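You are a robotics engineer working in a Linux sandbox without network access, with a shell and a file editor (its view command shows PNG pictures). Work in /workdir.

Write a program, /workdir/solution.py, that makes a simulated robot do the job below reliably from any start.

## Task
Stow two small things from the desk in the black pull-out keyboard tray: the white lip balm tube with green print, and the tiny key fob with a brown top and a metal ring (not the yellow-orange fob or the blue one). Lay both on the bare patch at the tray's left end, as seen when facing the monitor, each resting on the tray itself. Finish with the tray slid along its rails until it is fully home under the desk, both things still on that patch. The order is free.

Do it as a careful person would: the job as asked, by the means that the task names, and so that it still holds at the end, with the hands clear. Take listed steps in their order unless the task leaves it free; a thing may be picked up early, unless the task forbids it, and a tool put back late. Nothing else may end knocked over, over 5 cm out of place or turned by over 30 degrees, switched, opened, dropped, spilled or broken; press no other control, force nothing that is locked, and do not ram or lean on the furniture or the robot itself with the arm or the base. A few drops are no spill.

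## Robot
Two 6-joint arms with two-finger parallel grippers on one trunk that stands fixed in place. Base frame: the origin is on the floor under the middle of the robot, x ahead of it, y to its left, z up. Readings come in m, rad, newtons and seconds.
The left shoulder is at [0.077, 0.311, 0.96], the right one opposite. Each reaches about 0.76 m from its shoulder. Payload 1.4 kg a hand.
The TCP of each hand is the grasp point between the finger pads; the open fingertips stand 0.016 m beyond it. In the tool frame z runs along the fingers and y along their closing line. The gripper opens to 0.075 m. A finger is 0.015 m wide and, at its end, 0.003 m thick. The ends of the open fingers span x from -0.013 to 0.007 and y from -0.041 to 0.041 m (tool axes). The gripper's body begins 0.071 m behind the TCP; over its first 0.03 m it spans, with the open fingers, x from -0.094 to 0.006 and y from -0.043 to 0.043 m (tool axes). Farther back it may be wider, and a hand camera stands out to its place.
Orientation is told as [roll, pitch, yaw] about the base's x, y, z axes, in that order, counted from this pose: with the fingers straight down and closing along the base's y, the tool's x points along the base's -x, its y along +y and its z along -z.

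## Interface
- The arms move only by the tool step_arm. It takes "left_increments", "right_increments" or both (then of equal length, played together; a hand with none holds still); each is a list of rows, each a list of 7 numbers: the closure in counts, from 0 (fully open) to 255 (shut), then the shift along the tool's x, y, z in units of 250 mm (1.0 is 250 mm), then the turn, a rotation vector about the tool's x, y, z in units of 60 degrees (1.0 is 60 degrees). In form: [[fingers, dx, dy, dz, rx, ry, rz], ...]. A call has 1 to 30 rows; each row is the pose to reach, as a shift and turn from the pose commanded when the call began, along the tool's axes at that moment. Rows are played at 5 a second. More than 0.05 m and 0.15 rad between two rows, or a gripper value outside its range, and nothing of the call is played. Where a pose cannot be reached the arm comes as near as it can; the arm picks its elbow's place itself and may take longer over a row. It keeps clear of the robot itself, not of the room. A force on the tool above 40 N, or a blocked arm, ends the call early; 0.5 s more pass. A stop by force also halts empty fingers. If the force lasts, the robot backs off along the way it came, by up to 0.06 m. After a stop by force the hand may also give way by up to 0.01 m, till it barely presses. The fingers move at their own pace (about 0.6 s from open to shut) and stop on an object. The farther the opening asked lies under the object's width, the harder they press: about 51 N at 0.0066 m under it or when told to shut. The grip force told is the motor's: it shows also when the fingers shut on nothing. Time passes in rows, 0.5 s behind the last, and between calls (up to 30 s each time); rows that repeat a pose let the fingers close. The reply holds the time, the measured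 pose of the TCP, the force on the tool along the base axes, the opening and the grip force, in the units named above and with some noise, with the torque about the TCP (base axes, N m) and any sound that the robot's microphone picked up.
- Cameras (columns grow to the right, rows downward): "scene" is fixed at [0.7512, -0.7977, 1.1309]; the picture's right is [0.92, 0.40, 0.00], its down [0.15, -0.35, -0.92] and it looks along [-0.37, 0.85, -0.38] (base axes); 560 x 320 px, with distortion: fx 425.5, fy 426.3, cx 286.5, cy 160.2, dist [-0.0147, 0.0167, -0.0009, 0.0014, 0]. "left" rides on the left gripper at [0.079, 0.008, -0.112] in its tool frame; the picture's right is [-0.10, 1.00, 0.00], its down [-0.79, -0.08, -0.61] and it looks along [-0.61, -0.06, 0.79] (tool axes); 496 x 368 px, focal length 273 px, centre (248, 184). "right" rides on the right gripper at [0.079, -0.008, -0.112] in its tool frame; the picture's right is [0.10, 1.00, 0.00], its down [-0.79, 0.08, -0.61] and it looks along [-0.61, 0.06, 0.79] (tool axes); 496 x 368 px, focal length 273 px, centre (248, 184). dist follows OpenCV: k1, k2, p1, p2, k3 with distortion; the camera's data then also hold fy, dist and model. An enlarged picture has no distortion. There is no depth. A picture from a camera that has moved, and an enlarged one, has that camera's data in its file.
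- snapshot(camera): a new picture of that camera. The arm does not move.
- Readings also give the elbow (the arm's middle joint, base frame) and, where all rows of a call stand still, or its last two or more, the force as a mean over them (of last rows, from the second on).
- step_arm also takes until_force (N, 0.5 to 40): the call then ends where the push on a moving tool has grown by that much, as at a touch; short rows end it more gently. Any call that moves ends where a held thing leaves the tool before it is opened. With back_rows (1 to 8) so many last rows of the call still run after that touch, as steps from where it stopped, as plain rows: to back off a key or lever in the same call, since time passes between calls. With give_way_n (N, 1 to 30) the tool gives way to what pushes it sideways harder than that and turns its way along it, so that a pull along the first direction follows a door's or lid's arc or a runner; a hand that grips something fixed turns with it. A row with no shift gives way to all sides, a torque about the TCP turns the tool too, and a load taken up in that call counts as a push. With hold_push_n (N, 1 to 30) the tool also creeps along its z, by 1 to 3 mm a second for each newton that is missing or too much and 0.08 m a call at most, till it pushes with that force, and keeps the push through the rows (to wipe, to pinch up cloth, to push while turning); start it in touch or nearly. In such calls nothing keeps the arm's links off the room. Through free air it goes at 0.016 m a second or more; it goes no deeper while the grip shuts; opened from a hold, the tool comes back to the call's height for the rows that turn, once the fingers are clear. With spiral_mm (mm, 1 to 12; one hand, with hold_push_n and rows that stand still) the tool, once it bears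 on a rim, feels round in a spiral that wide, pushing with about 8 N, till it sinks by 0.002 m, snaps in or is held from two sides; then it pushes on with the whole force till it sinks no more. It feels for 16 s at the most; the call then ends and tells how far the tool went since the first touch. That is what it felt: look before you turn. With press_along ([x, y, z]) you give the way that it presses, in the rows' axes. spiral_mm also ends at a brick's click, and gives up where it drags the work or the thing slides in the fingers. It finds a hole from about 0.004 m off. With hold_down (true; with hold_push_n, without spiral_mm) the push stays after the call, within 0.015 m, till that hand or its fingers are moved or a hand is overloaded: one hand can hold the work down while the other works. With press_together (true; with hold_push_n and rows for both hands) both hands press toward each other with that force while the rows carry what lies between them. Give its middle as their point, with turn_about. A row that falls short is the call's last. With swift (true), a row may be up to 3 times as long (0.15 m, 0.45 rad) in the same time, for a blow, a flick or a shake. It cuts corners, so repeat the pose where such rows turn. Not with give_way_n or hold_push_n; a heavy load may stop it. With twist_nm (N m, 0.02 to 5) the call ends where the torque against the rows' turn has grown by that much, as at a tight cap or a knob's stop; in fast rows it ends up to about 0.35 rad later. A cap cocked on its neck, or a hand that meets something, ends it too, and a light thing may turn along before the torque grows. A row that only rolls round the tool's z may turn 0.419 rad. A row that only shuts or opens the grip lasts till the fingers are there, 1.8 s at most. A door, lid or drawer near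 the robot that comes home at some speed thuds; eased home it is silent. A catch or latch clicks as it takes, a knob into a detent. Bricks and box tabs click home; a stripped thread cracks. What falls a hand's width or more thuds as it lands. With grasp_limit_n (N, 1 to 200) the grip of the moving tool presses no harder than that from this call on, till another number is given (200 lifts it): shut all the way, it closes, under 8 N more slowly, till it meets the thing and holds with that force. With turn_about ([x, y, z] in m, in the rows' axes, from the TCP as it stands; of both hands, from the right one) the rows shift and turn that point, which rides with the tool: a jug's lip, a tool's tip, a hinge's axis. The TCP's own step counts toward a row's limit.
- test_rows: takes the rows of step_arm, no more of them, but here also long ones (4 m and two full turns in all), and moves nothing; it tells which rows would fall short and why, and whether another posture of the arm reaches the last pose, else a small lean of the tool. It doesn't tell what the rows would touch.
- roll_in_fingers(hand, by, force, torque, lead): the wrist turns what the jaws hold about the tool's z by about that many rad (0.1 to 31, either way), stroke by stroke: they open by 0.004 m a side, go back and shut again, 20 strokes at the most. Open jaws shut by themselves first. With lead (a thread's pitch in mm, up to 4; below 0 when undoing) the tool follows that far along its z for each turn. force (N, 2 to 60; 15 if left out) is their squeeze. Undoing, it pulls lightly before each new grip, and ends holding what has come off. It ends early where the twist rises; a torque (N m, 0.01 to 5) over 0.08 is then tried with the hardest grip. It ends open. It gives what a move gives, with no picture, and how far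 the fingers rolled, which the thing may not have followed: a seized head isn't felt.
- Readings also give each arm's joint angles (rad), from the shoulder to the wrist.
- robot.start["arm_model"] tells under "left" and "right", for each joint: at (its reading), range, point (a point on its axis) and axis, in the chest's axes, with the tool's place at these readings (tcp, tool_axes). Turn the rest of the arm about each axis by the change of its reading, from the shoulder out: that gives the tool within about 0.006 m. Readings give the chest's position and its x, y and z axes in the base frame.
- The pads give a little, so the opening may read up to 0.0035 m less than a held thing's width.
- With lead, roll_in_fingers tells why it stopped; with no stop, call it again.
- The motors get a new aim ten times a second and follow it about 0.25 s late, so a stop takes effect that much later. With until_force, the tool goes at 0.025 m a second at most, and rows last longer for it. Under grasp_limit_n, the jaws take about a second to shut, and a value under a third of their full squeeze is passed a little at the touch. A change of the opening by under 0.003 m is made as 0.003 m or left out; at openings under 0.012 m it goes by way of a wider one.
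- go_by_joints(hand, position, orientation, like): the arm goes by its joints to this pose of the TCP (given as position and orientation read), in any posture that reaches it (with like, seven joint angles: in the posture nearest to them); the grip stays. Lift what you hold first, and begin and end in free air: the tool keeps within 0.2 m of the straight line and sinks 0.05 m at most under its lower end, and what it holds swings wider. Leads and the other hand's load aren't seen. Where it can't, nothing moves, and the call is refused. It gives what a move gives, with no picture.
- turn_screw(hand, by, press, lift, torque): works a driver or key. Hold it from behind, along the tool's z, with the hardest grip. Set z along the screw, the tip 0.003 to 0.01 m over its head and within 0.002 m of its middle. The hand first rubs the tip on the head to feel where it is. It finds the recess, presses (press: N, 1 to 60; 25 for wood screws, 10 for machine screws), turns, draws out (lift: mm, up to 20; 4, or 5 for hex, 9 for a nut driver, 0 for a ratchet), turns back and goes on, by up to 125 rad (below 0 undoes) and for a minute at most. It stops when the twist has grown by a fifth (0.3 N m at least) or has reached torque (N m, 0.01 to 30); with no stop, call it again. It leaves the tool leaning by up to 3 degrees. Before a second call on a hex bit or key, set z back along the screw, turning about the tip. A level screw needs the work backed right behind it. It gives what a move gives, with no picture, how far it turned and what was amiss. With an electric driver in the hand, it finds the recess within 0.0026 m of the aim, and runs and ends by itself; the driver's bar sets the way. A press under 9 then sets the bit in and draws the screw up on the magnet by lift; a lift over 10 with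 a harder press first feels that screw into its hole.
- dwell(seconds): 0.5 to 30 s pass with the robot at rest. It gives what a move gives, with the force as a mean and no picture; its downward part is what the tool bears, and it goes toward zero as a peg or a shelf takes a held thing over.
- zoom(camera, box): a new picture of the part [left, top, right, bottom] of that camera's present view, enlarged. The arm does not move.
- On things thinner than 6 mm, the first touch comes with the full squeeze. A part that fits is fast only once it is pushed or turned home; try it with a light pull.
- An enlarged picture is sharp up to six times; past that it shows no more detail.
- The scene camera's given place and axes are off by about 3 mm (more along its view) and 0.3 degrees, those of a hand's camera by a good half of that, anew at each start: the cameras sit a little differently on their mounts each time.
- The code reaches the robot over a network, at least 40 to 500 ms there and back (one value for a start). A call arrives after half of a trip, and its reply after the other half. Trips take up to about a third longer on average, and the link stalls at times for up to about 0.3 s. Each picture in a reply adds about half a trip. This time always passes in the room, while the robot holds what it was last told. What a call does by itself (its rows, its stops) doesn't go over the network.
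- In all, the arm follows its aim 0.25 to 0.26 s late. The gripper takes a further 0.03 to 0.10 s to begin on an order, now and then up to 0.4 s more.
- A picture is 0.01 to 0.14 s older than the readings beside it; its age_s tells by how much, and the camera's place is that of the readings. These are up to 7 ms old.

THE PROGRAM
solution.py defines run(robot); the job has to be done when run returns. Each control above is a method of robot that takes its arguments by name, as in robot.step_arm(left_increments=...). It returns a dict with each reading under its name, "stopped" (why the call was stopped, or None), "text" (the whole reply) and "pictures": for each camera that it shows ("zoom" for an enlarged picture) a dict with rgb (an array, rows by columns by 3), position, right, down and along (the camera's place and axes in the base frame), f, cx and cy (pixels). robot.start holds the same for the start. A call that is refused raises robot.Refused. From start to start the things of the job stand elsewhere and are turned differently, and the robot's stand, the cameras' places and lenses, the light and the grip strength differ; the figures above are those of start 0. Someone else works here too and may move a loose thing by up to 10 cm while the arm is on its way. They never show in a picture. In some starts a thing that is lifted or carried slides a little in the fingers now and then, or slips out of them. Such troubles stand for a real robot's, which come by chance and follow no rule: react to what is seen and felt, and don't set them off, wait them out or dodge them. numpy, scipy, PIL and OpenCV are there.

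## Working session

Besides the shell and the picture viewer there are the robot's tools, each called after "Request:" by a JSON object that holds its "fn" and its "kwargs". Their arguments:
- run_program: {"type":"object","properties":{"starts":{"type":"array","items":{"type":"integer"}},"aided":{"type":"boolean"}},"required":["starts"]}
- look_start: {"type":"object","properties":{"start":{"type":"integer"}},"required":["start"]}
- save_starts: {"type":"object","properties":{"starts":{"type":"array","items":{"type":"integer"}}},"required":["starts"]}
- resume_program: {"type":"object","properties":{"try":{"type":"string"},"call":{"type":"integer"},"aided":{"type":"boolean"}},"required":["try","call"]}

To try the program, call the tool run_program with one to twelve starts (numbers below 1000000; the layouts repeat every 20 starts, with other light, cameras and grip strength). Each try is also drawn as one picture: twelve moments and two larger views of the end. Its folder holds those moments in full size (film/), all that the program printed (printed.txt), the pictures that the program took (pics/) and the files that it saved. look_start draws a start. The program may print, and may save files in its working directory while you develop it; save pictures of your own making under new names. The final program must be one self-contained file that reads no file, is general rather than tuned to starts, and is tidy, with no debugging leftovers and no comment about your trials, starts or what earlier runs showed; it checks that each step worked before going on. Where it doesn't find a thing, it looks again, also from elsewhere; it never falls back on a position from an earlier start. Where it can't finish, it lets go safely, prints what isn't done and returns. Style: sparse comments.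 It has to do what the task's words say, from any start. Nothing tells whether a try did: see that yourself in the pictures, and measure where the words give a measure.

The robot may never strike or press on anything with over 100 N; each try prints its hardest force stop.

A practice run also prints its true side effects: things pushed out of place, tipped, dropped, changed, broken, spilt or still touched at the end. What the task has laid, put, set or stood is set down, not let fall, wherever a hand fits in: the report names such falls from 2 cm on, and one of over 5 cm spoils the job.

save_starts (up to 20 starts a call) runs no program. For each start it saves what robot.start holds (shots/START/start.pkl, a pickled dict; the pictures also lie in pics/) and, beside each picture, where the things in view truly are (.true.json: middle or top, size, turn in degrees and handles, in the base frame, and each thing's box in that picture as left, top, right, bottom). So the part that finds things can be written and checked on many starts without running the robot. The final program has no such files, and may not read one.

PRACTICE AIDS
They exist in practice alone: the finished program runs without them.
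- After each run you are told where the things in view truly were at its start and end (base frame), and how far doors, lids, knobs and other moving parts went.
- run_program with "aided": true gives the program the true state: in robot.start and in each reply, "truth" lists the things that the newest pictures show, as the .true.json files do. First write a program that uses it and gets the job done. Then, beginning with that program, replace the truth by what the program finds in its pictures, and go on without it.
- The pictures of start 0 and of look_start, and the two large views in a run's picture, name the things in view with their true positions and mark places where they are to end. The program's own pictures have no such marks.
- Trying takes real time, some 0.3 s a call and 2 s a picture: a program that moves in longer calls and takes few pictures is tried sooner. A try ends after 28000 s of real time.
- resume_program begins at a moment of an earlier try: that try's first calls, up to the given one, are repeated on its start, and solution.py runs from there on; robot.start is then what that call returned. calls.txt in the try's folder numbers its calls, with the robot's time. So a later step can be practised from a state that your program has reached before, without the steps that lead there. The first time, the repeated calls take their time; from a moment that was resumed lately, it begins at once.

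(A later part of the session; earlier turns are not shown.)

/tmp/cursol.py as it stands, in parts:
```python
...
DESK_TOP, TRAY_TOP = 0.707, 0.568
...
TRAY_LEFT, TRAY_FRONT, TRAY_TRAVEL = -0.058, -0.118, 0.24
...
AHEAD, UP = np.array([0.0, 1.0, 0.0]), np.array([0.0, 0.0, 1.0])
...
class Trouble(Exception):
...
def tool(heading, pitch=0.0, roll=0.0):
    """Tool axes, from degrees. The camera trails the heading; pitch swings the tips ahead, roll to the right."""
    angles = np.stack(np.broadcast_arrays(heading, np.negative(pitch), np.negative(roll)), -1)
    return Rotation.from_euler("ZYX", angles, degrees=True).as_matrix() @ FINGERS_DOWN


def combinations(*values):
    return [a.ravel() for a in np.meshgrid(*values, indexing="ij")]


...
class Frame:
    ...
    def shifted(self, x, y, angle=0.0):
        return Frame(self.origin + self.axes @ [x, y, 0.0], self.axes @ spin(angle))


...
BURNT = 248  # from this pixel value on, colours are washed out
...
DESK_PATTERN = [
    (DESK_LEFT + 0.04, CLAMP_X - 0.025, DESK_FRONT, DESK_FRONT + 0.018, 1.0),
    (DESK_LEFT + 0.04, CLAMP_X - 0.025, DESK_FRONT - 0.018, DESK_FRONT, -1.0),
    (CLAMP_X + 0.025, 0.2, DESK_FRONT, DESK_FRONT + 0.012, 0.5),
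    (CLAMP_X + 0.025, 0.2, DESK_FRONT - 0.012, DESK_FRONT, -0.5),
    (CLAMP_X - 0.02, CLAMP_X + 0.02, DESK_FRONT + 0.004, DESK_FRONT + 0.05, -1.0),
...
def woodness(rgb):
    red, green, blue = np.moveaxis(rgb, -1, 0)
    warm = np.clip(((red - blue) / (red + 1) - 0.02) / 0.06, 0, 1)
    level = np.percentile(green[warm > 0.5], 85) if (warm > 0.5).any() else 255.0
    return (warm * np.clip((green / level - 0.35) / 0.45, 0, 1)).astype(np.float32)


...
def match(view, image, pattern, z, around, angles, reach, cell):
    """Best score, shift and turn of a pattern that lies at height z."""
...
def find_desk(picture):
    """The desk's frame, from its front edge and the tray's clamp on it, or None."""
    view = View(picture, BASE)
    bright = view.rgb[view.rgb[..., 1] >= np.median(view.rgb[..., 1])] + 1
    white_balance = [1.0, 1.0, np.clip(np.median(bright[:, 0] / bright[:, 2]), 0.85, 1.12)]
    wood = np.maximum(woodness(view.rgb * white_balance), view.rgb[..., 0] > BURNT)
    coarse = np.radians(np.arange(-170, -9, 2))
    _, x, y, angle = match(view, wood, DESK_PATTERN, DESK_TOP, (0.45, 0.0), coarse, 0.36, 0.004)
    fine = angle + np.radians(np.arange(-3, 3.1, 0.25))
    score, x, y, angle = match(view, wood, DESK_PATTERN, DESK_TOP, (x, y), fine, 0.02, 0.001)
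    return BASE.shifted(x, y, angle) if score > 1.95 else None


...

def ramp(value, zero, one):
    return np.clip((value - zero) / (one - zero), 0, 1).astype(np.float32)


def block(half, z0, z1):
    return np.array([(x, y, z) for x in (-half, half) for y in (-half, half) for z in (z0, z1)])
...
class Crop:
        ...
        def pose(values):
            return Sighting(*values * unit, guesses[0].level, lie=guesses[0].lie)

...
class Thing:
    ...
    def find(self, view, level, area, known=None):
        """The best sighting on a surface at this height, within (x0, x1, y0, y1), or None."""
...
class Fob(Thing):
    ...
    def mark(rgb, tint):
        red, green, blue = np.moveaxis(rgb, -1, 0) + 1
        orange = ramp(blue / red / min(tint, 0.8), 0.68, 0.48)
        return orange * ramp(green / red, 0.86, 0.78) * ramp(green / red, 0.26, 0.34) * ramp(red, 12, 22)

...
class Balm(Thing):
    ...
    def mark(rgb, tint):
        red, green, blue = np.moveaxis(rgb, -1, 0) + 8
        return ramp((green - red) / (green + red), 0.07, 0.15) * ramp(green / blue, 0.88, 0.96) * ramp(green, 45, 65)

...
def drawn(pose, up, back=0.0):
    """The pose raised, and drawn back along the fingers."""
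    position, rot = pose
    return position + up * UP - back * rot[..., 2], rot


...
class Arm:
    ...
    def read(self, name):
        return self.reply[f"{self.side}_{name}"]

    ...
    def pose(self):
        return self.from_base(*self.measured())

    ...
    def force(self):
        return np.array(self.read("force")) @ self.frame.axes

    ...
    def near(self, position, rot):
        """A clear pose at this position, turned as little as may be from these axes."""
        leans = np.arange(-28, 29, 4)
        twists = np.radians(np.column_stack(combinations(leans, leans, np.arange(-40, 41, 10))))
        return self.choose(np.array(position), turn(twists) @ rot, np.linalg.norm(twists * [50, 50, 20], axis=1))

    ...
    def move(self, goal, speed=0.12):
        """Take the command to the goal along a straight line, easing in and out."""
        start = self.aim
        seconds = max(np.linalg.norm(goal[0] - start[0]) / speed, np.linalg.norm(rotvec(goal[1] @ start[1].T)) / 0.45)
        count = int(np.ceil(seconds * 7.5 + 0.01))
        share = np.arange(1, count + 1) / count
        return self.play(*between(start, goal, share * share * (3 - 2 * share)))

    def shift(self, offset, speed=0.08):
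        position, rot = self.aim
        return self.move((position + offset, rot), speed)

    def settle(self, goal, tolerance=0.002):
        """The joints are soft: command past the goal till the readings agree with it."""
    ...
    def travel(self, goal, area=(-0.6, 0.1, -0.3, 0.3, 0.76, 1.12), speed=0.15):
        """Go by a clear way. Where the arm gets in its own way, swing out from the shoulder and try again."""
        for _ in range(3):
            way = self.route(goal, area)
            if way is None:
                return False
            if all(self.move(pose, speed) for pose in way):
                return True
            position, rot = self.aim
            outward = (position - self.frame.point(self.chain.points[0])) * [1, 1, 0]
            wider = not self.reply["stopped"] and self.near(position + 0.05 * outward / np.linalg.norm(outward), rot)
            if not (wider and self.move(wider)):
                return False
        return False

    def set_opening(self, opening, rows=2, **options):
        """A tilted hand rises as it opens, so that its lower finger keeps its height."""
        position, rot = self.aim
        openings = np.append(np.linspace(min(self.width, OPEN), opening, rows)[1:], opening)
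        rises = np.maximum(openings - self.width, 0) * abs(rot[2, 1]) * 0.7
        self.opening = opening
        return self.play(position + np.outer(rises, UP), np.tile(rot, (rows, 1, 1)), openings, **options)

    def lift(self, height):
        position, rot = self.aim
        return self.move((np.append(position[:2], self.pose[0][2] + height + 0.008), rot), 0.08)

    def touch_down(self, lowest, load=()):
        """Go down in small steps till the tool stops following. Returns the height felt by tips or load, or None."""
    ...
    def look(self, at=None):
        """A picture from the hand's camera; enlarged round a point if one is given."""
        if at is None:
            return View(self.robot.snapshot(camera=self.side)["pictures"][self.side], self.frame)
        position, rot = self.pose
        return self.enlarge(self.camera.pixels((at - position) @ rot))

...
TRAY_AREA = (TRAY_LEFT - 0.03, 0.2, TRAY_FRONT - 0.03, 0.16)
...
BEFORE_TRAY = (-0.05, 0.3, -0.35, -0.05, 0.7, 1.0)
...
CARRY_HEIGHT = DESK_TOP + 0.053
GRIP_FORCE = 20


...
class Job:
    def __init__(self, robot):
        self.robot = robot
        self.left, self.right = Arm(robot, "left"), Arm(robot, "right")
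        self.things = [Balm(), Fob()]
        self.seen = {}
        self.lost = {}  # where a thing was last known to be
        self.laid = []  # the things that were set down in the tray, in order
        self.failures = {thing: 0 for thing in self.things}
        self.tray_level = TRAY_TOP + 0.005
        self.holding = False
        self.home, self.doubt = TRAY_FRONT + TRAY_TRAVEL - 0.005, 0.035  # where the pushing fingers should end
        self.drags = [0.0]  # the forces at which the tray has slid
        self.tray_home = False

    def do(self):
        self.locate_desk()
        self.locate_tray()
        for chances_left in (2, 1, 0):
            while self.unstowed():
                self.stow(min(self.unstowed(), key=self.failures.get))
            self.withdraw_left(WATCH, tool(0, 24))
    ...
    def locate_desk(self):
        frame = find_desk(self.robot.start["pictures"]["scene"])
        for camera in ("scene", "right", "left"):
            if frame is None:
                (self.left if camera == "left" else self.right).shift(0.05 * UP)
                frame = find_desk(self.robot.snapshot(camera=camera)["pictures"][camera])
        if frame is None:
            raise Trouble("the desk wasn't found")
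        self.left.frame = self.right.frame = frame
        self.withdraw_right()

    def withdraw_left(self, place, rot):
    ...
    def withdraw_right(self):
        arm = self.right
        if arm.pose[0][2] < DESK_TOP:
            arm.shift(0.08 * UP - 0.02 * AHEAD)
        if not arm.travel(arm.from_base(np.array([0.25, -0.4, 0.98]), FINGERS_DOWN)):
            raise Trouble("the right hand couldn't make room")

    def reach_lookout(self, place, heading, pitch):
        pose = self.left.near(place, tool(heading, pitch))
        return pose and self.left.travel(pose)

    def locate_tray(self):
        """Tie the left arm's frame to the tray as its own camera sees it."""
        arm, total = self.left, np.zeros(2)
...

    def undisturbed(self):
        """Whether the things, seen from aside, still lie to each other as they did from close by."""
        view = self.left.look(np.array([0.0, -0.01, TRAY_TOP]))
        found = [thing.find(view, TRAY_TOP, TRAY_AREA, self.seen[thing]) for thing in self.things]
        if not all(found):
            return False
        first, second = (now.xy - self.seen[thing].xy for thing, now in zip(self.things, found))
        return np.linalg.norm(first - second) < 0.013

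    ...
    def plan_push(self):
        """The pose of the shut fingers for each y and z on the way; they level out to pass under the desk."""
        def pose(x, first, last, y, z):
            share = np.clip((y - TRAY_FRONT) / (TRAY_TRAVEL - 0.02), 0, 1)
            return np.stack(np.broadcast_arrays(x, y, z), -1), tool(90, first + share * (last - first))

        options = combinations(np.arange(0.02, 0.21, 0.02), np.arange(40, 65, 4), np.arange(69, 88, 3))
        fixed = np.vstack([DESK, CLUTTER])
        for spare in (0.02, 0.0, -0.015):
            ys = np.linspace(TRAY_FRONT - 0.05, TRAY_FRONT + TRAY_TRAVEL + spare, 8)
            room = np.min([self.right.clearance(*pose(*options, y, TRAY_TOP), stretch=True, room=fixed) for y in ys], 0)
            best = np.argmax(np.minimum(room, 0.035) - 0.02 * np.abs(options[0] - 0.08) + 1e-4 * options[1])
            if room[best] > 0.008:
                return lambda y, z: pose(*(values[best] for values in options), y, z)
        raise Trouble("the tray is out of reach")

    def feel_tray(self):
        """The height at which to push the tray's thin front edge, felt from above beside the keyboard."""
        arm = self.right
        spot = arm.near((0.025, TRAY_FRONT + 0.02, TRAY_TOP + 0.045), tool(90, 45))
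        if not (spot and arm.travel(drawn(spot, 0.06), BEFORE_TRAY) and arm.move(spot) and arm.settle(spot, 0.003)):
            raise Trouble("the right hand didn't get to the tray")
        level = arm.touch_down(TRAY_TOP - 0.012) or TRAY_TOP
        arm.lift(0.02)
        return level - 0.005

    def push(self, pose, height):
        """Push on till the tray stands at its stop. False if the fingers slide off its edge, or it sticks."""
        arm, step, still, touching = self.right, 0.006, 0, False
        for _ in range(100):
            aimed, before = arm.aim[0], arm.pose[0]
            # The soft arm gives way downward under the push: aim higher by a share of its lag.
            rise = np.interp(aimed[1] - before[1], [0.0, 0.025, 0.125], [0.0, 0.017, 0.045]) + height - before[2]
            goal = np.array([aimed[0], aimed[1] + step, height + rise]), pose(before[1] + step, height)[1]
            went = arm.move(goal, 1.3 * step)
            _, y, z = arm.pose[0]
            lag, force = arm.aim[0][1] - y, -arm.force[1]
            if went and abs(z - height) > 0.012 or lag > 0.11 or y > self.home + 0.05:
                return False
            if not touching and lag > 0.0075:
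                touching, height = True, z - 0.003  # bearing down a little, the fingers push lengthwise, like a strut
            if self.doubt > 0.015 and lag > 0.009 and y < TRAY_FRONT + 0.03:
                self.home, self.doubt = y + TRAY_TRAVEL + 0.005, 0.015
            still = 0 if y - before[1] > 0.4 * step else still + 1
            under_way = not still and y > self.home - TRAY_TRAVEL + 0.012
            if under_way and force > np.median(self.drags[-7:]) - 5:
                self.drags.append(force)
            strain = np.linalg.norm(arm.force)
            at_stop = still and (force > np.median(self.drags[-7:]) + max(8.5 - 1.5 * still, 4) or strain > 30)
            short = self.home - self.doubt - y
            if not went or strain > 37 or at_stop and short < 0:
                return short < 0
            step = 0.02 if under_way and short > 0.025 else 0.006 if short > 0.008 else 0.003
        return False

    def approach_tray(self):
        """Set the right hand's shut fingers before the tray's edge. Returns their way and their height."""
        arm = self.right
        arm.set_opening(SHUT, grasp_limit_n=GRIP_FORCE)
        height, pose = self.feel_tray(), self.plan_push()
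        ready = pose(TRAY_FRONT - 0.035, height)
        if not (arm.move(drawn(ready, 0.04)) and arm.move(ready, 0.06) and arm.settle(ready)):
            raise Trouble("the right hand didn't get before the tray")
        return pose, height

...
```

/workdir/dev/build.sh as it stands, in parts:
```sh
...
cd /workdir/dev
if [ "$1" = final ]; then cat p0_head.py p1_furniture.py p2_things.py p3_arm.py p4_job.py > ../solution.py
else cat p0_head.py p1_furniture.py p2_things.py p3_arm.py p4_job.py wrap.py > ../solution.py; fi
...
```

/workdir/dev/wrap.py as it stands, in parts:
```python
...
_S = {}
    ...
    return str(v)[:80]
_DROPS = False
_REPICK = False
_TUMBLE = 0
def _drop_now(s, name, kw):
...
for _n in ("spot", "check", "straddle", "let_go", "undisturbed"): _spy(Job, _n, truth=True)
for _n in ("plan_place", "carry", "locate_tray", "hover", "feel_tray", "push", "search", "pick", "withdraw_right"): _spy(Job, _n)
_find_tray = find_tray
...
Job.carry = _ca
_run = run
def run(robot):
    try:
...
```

```bash
cd /workdir/dev; cat > /tmp/p.py <<'E'
def sub(f,a,b):
    s=open(f).read(); assert s.count(a)==1,(f,a,s.count(a)); open(f,'w').write(s.replace(a,b))
sub('p1_furniture.py','''    wood = np.maximum(woodness(view.rgb * white_balance), view.rgb[..., 0] > BURNT)
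    coarse = np.radians(np.arange(-170, -9, 2))
    _, x, y, angle = match(view, wood, DESK_PATTERN, DESK_TOP, (0.45, 0.0), coarse, 0.36, 0.004)
    fine = angle + np.radians(np.arange(-3, 3.1, 0.25))
    score, x, y, angle = match(view, wood, DESK_PATTERN, DESK_TOP, (x, y), fine, 0.02, 0.001)
    return''','''    burnt = view.rgb[..., 0] > BURNT
    measures = [np.maximum(woodness(view.rgb * white_balance), burnt)]
    if burnt.mean() > 0.12:  # in glare, the desk's top stands out from its front by brightness alone
        measures.append(ramp(view.rgb[..., 0], 204, 242))

    def fit(measure):
        coarse = np.radians(np.arange(-170, -9, 2))
        _, *around, best = match(view, measure, DESK_PATTERN, DESK_TOP, (0.45, 0.0), coarse, 0.36, 0.004)
        fine = best + np.radians(np.arange(-3, 3.1, 0.25))
        return match(view, measure, DESK_PATTERN, DESK_TOP, around, fine, 0.02, 0.001)

    score, x, y, angle = max(map(fit, measures))
    return''')
R='''def ramp(value, zero, one):
    return np.clip((value - zero) / (one - zero), 0, 1).astype(np.float32)


'''
sub('p2_things.py',R,'')
sub('p0_head.py','def combinations(',R+'def combinations(')
J='p4_job.py'
sub(J,'''        self.drags = [0.0]  # the forces at which the tray has slid
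        self.tray_home = False

    def do(self):
        self.locate_desk()
        self.locate_tray()
''','''        self.drags = [0.0]  # the forces at which the tray has slid
        self.tray_follows = False

    def do(self):
        camera = self.locate_desk()
        self.locate_tray()
        if camera != "scene":  # a hand's camera is too far off to place the tray from afar
            self.right.frame = self.left.frame
''')
sub(J,'''        frame = find_desk(self.robot.start["pictures"]["scene"])
        for camera in ("scene", "right", "left"):
            if frame is None:
                (self.left if camera == "left" else self.right).shift(0.05 * UP)
                frame = find_desk(self.robot.snapshot(camera=camera)["pictures"][camera])
        if frame is None:
            raise Trouble("the desk wasn't found")
        self.left.frame = self.right.frame = frame
        self.withdraw_right()
''','''        """Returns the camera that found it."""
        def pictures():
            yield "scene", self.robot.start["pictures"]["scene"]
            for name, arm in (("scene", self.right), ("left", self.left), ("right", self.right)):
                arm.shift(0.04 * UP)
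                yield name, self.robot.snapshot(camera=name)["pictures"][name]

        for camera, picture in pictures():
            frame = find_desk(picture)
            if frame:
                self.left.frame = self.right.frame = frame
                self.withdraw_right()
                return camera
        raise Trouble("the desk wasn't found")
''')
sub(J,'''    def undisturbed(self):
        """Whether the things, seen from aside, still lie to each other as they did from close by."""
        view = self.left.look(np.array([0.0, -0.01, TRAY_TOP]))
        found = [thing.find(view, TRAY_TOP, TRAY_AREA, self.seen[thing]) for thing in self.things]
''','''    def side_view(self):
        view = self.left.look(np.array([0.0, -0.01, TRAY_TOP]))
        return [thing.find(view, TRAY_TOP, TRAY_AREA, self.seen[thing]) for thing in self.things]

    def undisturbed(self):
        """Whether the things, seen from aside, still lie to each other as they did from close by."""
        found = self.side_view()
''')
sub(J,'''        spot = arm.near((0.025, TRAY_FRONT + 0.02, TRAY_TOP + 0.045), tool(90, 45))
        if not (spot and arm.travel(drawn(spot, 0.06), BEFORE_TRAY) and arm.move(spot) and arm.settle(spot, 0.003)):
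            raise Trouble("the right hand didn't get to the tray")
        level = arm.touch_down(TRAY_TOP - 0.012) or TRAY_TOP
        arm.lift(0.02)
        return level - 0.005

    def push(self, pose, height):
        """Push on till the tray stands at its stop. False if the fingers slide off its edge, or it sticks."""
''','''        for _ in range(3):
            spot = arm.near((0.025, TRAY_FRONT + 0.02, TRAY_TOP + 0.045), tool(90, 45))
            if not (spot and arm.travel(drawn(spot, 0.06), BEFORE_TRAY) and arm.move(spot) and arm.settle(spot, 0.003)):
                raise Trouble("the right hand didn't get to the tray")
            level = arm.touch_down(TRAY_TOP - 0.03)
            arm.lift(0.02 if level else 0.08)
            if level:
                return level - 0.005
            arm.frame = arm.frame.shifted(0.0, 0.025)  # the fingers went down in front of it
        raise Trouble("the tray's edge wasn't felt")

    def watch_tray(self, marks, y):
        """The things ride on the tray: they show if it follows the fingers, and so where these should end."""
        moves = [now.y - mark.y for now, mark in zip(self.side_view(), marks) if now and mark]
        slid = min(moves, key=lambda move: abs(y - move - TRAY_FRONT + 0.01), default=None)
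        self.tray_follows = self.left is not None and (slid > 0.008 if moves else -self.right.force[1] > 7)
        if moves and self.tray_follows:
            self.home, self.doubt = y - slid + TRAY_TRAVEL + 0.001, 0.016
        return self.tray_follows

    def push(self, pose, height, marks):
        """Push on till the tray stands at its stop. False if the fingers miss or lose its edge, or it sticks."""
'''.replace('self.left is not None and (slid > 0.008 if moves else -self.right.force[1] > 7)','slid > 0.008 if moves else -self.right.force[1] > 7'))
sub(J,'''            if self.doubt > 0.015 and lag > 0.009 and y < TRAY_FRONT + 0.03:
                self.home, self.doubt = y + TRAY_TRAVEL + 0.005, 0.015
''','''            if not self.tray_follows and y > PAST_EDGE and not self.watch_tray(marks, y):
                return False
''')
sub(J,'ready = pose(TRAY_FRONT - 0.035, height)','ready = pose(BEFORE_EDGE, height)')
sub(J,'ys = np.linspace(TRAY_FRONT - 0.05, ','ys = np.linspace(BEFORE_EDGE, ')
sub(J,'''        arm = self.right
        for _ in range(8):
            self.tray_home = self.push(pose, height)
            _, y, z = arm.pose[0]
            height += 0.004 * np.sign(height - z) * (abs(height - z) > 0.008)
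            ready = pose(y - 0.045, height)
            arm.move(pose(y - 0.045, z), 0.06)
            if self.tray_home or not (arm.move(ready, 0.06) and arm.settle(ready)):
                break
        arm.move(pose(min(y - 0.065, TRAY_FRONT + 0.07), height))
        if not self.tray_home:
''','''        arm, marks = self.right, self.side_view()
        for _ in range(8):
            closed = self.push(pose, height, marks)
            _, y, z = arm.pose[0]
            back = y - 0.045
            if y > PAST_EDGE and not self.tray_follows:  # they passed over it
                back, height = BEFORE_EDGE, height - 0.01
            elif abs(height - z) > 0.008:
                height += 0.004 * np.sign(height - z)
            ready = pose(back, height)
            arm.move(pose(back, z), 0.06)
            if closed or not (arm.move(ready, 0.06) and arm.settle(ready)):
                break
        arm.move(pose(min(back - 0.02, TRAY_FRONT + 0.07), height))
        if not closed:
''')
sub(J,'GRIP_FORCE = 20\n','BEFORE_EDGE, PAST_EDGE = TRAY_FRONT - 0.05, TRAY_FRONT + 0.03\nGRIP_FORCE = 20\n')
sub('wrap.py','"feel_tray", "push",','"feel_tray", "watch_tray", "push",')
sub('wrap.py','_DROPS = False\n','_DROPS = False\n_FAULT = None\n')
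sub('wrap.py','_run = run\n','''_feel = Job.feel_tray
def _fe(self):
    if _FAULT == "near" and not _S.get("f"): _S["f"] = 1; self.right.frame = self.right.frame.shifted(0, -0.045)
    if _FAULT == "far" and not _S.get("f"): _S["f"] = 1; self.right.frame = self.right.frame.shifted(0, 0.025)
    return _feel(self) + (0.022 if _FAULT == "high" else 0)
Job.feel_tray = _fe
_run = run
''')
E
python /tmp/p.py && ./build.sh; awk 'length>120' /tmp/cursol.py; grep -n tray_home /tmp/cursol.py
```

```text
1340 ../solution.py
```

Request:
{"fn": "run_program", "kwargs": {"starts": [829,1015,2022], "aided": true}}

```text
start 829: the program ran to its end; ended at 274 s after 189 calls; force stops 0; side effects: none; picture: runs/035_start829/film.png
truly, at the start (base frame, m): lip balm middle [0.432, 0.205, 0.715], turned -45.0 degrees; keyboard tray top [0.451, -0.012, 0.568], turned -45.0 degrees; brown key fob middle [0.391, 0.272, 0.712], turned -61.0 degrees; keyboard tray middle [0.678, -0.178, 0.558], slid to 0.24 (shut 0.0, open 0.24); brown key fob's button middle [0.406, 0.267, 0.72], slid to -0.0 (shut 0.0, open 0.004); lip balm cap middle [0.413, 0.186, 0.715], turned -45.0 degrees; white remote's on button middle [0.573, 0.284, 0.723], slid to -0.0 (shut 0.0, open 0.001); left clamp knob middle [0.477, 0.127, 0.637], turned to 0.0 degrees (shut 0.0, open 90.0); left ctrl key middle [0.462, -0.111, 0.593], slid to -0.0 (shut 0.0, open 0.004); white remote control middle [0.624, 0.267, 0.715], turned 72.0 degrees; microphone boom middle [0.506, 0.563, 1.003], turned to -0.0 degrees (shut 0.0, open 35.0); left shift key middle [0.482, -0.104, 0.594], slid to -0.0 (shut 0.0, open 0.004); caps lock key middle [0.492, -0.088, 0.595], slid to -0.0 (shut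 0.0, open 0.004); system key middle [0.478, -0.128, 0.593], slid to -0.0 (shut 0.0, open 0.004); Tab key middle [0.504, -0.072, 0.597], slid to -0.0 (shut 0.0, open 0.004); tick key middle [0.514, -0.056, 0.598], slid to -0.0 (shut 0.0, open 0.004)
truly, at the end (base frame, m): lip balm middle [0.587, 0.156, 0.576], turned -43.0 degrees; keyboard tray top [0.621, 0.157, 0.568], turned -45.0 degrees; brown key fob middle [0.607, 0.132, 0.573], turned -144.0 degrees; keyboard tray middle [0.848, -0.008, 0.558], slid to -0.0 (shut 0.0, open 0.24); left clamp knob middle [0.477, 0.127, 0.637], turned to 0.0 degrees (shut 0.0, open 90.0); left ctrl key middle [0.631, 0.059, 0.593], slid to -0.0 (shut 0.0, open 0.004); system key middle [0.648, 0.042, 0.593], slid to -0.0 (shut 0.0, open 0.004); lip balm cap middle [0.569, 0.136, 0.576], turned -43.0 degrees; left Alt key middle [0.664, 0.025, 0.593], slid to -0.0 (shut 0.0, open 0.004); brown key fob's button middle [0.604, 0.117, 0.581], slid to -0.0 (shut 0.0, open 0.004); left shift key middle [0.651, 0.065, 0.594], slid to -0.0 (shut 0.0, open 0.004); Z key middle [0.673, 0.043, 0.594], slid to -0.0 (shut 0.0, open 0.004); X key middle [0.686, 0.03, 0.594], slid to -0.0 (shut 0.0, open 0.004); caps lock key middle [0.661, 0.082, 0.595], slid to -0.0 (shut 0.0, open 0.004); C key middle [0.699, 0.016, 0.594], slid to -0.0 (shut 0.0, open 0.004); A key middle [0.68, 0.063, 0.595], slid to -0.0 (shut 0.0, open 0.004)
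truly, parts that move: keyboard tray slides from 0 (shut) to 240 (open) mm: 240 at the start, -0 to 240 on the way, -0 at the end; brown key fob's button slides from 0 (shut) to 4 (open) mm: -0 at the start, -0 to -0 on the way, -0 at the end; white remote's on button slides from 0 (shut) to 1 (open) mm: -0 at the start, -0 to -0 on the way, -0 at the end; left clamp knob turns from 0 (shut) to 90 (open) degrees: 0 at the start, 0 to 0 on the way, 0 at the end; left ctrl key slides from 0 (shut) to 4 (open) mm: -0 at the start, -0 to -0 on the way, -0 at the end; microphone boom turns from 0 (shut) to 35 (open) degrees: -0 at the start, -0 to -0 on the way, -0 at the end; left shift key slides from 0 (shut) to 4 (open) mm: -0 at the start, -0 to -0 on the way, -0 at the end; caps lock key slides from 0 (shut) to 4 (open) mm: -0 at the start, -0 to -0 on the way, -0 at the end
[158 t218.8] push(<function Job.plan_push.<locals>.<lambda> at 0x7f6867e62520>, 0.5467195795103921) -> False
   !! 186 ['heard: thud']
Done: the key fob and the lip balm lie on the patch, and the tray is home.
true origin in final frame [ 0.0089 -0.0005  0.568 ]

start 1015: the program ran to its end; ended at 243 s after 170 calls; force stops 0; side effects: none; picture: runs/035_start1015/film.png
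truly, at the start (base frame, m): lip balm middle [0.432, 0.134, 0.715], turned -45.0 degrees; keyboard tray top [0.451, -0.083, 0.568], turned -45.0 degrees; brown key fob middle [0.462, 0.283, 0.712], turned -168.0 degrees; keyboard tray middle [0.678, -0.249, 0.558], slid to 0.24 (shut 0.0, open 0.24); lip balm cap middle [0.413, 0.115, 0.715], turned -45.0 degrees; brown key fob's button middle [0.453, 0.271, 0.72], slid to -0.0 (shut 0.0, open 0.004); white remote's on button middle [0.573, 0.213, 0.723], slid to -0.0 (shut 0.0, open 0.001); white remote's cooler button middle [0.588, 0.199, 0.723], slid to -0.0 (shut 0.0, open 0.001); white remote's warmer button middle [0.593, 0.215, 0.723], slid to -0.0 (shut 0.0, open 0.001); white remote's mode button middle [0.608, 0.202, 0.723], slid to -0.0 (shut 0.0, open 0.001); microphone boom swivel middle [0.479, 0.477, 0.977], turned to -0.0 degrees (shut 0.0, open 60.0); left clamp knob middle [0.477, 0.056, 0.637], turned to 0.0 degrees (shut 0.0, open 90.0); microphone boom wing knob middle [0.459, 0.497, 0.979], turned to 0.0 degrees (shut 0.0, open 90.0); white remote control middle [0.624, 0.196, 0.715], turned 72.0 degrees; microphone boom middle [0.506, 0.492, 1.003], turned to -0.0 degrees (shut 0.0, open 35.0); microphone stand middle [0.501, 0.491, 0.834], turned -45.0 degrees
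truly, at the end (base frame, m): lip balm middle [0.579, 0.084, 0.576], turned -53.0 degrees; keyboard tray top [0.621, 0.086, 0.568], turned -45.0 degrees; brown key fob middle [0.609, 0.052, 0.573], turned -169.0 degrees; keyboard tray middle [0.848, -0.079, 0.558], slid to 0.0 (shut 0.0, open 0.24); left clamp knob middle [0.477, 0.056, 0.637], turned to 0.0 degrees (shut 0.0, open 90.0); left ctrl key middle [0.631, -0.012, 0.593], slid to -0.0 (shut 0.0, open 0.004); system key middle [0.648, -0.029, 0.593], slid to -0.0 (shut 0.0, open 0.004); left Alt key middle [0.664, -0.046, 0.593], slid to -0.0 (shut 0.0, open 0.004); brown key fob's button middle [0.6, 0.04, 0.581], slid to -0.0 (shut 0.0, open 0.004); lip balm cap middle [0.558, 0.067, 0.576], turned -53.0 degrees; left shift key middle [0.651, -0.006, 0.594], slid to -0.0 (shut 0.0, open 0.004); Z key middle [0.673, -0.028, 0.594], slid to -0.0 (shut 0.0, open 0.004); X key middle [0.686, -0.041, 0.594], slid to -0.0 (shut 0.0, open 0.004); caps lock key middle [0.661, 0.011, 0.595], slid to -0.0 (shut 0.0, open 0.004); C key middle [0.699, -0.055, 0.594], slid to -0.0 (shut 0.0, open 0.004); space key middle [0.714, -0.097, 0.593], slid to -0.0 (shut 0.0, open 0.004)
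truly, parts that move: keyboard tray slides from 0 (shut) to 240 (open) mm: 240 at the start, -0 to 240 on the way, 0 at the end; brown key fob's button slides from 0 (shut) to 4 (open) mm: -0 at the start, -0 to -0 on the way, -0 at the end; white remote's on button slides from 0 (shut) to 1 (open) mm: -0 at the start, -0 to -0 on the way, -0 at the end; white remote's cooler button slides from 0 (shut) to 1 (open) mm: -0 at the start, -0 to -0 on the way, -0 at the end; white remote's warmer button slides from 0 (shut) to 1 (open) mm: -0 at the start, -0 to -0 on the way, -0 at the end; white remote's mode button slides from 0 (shut) to 1 (open) mm: -0 at the start, -0 to -0 on the way, -0 at the end; microphone boom swivel turns from 0 (shut) to 60 (open) degrees: -0 at the start, -0 to -0 on the way, -0 at the end; left clamp knob turns from 0 (shut) to 90 (open) degrees: 0 at the start, 0 to 0 on the way, 0 at the end
[151 t208.0] push(<function Job.plan_push.<locals>.<lambda> at 0x7f3b64d0d6c0>, 0.5683766312212957) -> False
Done: the key fob and the lip balm lie on the patch, and the tray is home.
true origin in final frame [-0.0064  0.0037  0.568 ]

start 2022: the program ran to its end; ended at 291 s after 169 calls; force stops 0; side effects: none; picture: runs/035_start2022/film.png
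truly, at the start (base frame, m): lip balm middle [0.361, 0.134, 0.715], turned -45.0 degrees; keyboard tray top [0.381, -0.083, 0.568], turned -45.0 degrees; brown key fob middle [0.424, 0.23, 0.712], turned 76.0 degrees; keyboard tray middle [0.608, -0.249, 0.558], slid to 0.24 (shut 0.0, open 0.24); lip balm cap middle [0.342, 0.115, 0.715], turned -45.0 degrees; brown key fob's button middle [0.417, 0.244, 0.72], slid to -0.0 (shut 0.0, open 0.004); white remote's on button middle [0.503, 0.213, 0.723], slid to -0.0 (shut 0.0, open 0.001); white remote's cooler button middle [0.517, 0.199, 0.723], slid to -0.0 (shut 0.0, open 0.001); white remote's warmer button middle [0.522, 0.216, 0.723], slid to -0.0 (shut 0.0, open 0.001); white remote's mode button middle [0.537, 0.202, 0.723], slid to -0.0 (shut 0.0, open 0.001); white remote control middle [0.553, 0.197, 0.715], turned 72.0 degrees; microphone boom middle [0.435, 0.492, 1.003], turned to -0.0 degrees (shut 0.0, open 35.0); left clamp knob middle [0.407, 0.056, 0.637], turned to 0.0 degrees (shut 0.0, open 90.0); left speaker grille middle [0.626, 0.359, 0.849], turned -44.0 degrees; Tab key middle [0.433, -0.143, 0.597], slid to -0.0 (shut 0.0, open 0.004); tick key middle [0.443, -0.126, 0.598], slid to -0.0 (shut 0.0, open 0.004)
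truly, at the end (base frame, m): lip balm middle [0.52, 0.089, 0.576], turned -45.0 degrees; keyboard tray top [0.55, 0.087, 0.568], turned -45.0 degrees; brown key fob middle [0.534, 0.039, 0.573], turned 46.0 degrees; keyboard tray middle [0.777, -0.079, 0.558], slid to -0.0 (shut 0.0, open 0.24); space key middle [0.644, -0.096, 0.593], slid to -0.0 (shut 0.0, open 0.004); right Alt key middle [0.694, -0.147, 0.593], slid to -0.0 (shut 0.0, open 0.004); Fn key middle [0.711, -0.164, 0.593], slid to -0.0 (shut 0.0, open 0.004); left Alt key middle [0.594, -0.046, 0.593], slid to -0.0 (shut 0.0, open 0.004); menu key middle [0.727, -0.181, 0.593], slid to -0.0 (shut 0.0, open 0.004); N key middle [0.669, -0.095, 0.594], slid to -0.0 (shut 0.0, open 0.004); M key middle [0.683, -0.108, 0.594], slid to -0.0 (shut 0.0, open 0.004); B key middle [0.656, -0.081, 0.594], slid to -0.0 (shut 0.0, open 0.004); comma key middle [0.696, -0.122, 0.594], slid to -0.0 (shut 0.0, open 0.004); V key middle [0.642, -0.068, 0.594], slid to -0.0 (shut 0.0, open 0.004); full stop key middle [0.709, -0.135, 0.594], slid to -0.0 (shut 0.0, open 0.004); system key middle [0.577, -0.029, 0.593], slid to -0.0 (shut 0.0, open 0.004)
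truly, parts that move: keyboard tray slides from 0 (shut) to 240 (open) mm: 240 at the start, -0 to 240 on the way, -0 at the end; brown key fob's button slides from 0 (shut) to 4 (open) mm: -0 at the start, -0 to -0 on the way, -0 at the end; white remote's on button slides from 0 (shut) to 1 (open) mm: -0 at the start, -0 to -0 on the way, -0 at the end; white remote's cooler button slides from 0 (shut) to 1 (open) mm: -0 at the start, -0 to -0 on the way, -0 at the end; white remote's warmer button slides from 0 (shut) to 1 (open) mm: -0 at the start, -0 to -0 on the way, -0 at the end; white remote's mode button slides from 0 (shut) to 1 (open) mm: -0 at the start, -0 to -0 on the way, -0 at the end; microphone boom turns from 0 (shut) to 35 (open) degrees: -0 at the start, -0 to -0 on the way, -0 at the end; left clamp knob turns from 0 (shut) to 90 (open) degrees: 0 at the start, 0 to 0 on the way, 0 at the end
Done: the key fob and the lip balm lie on the patch, and the tray is home.
true origin in final frame [-0.0056  0.004   0.568 ]
```

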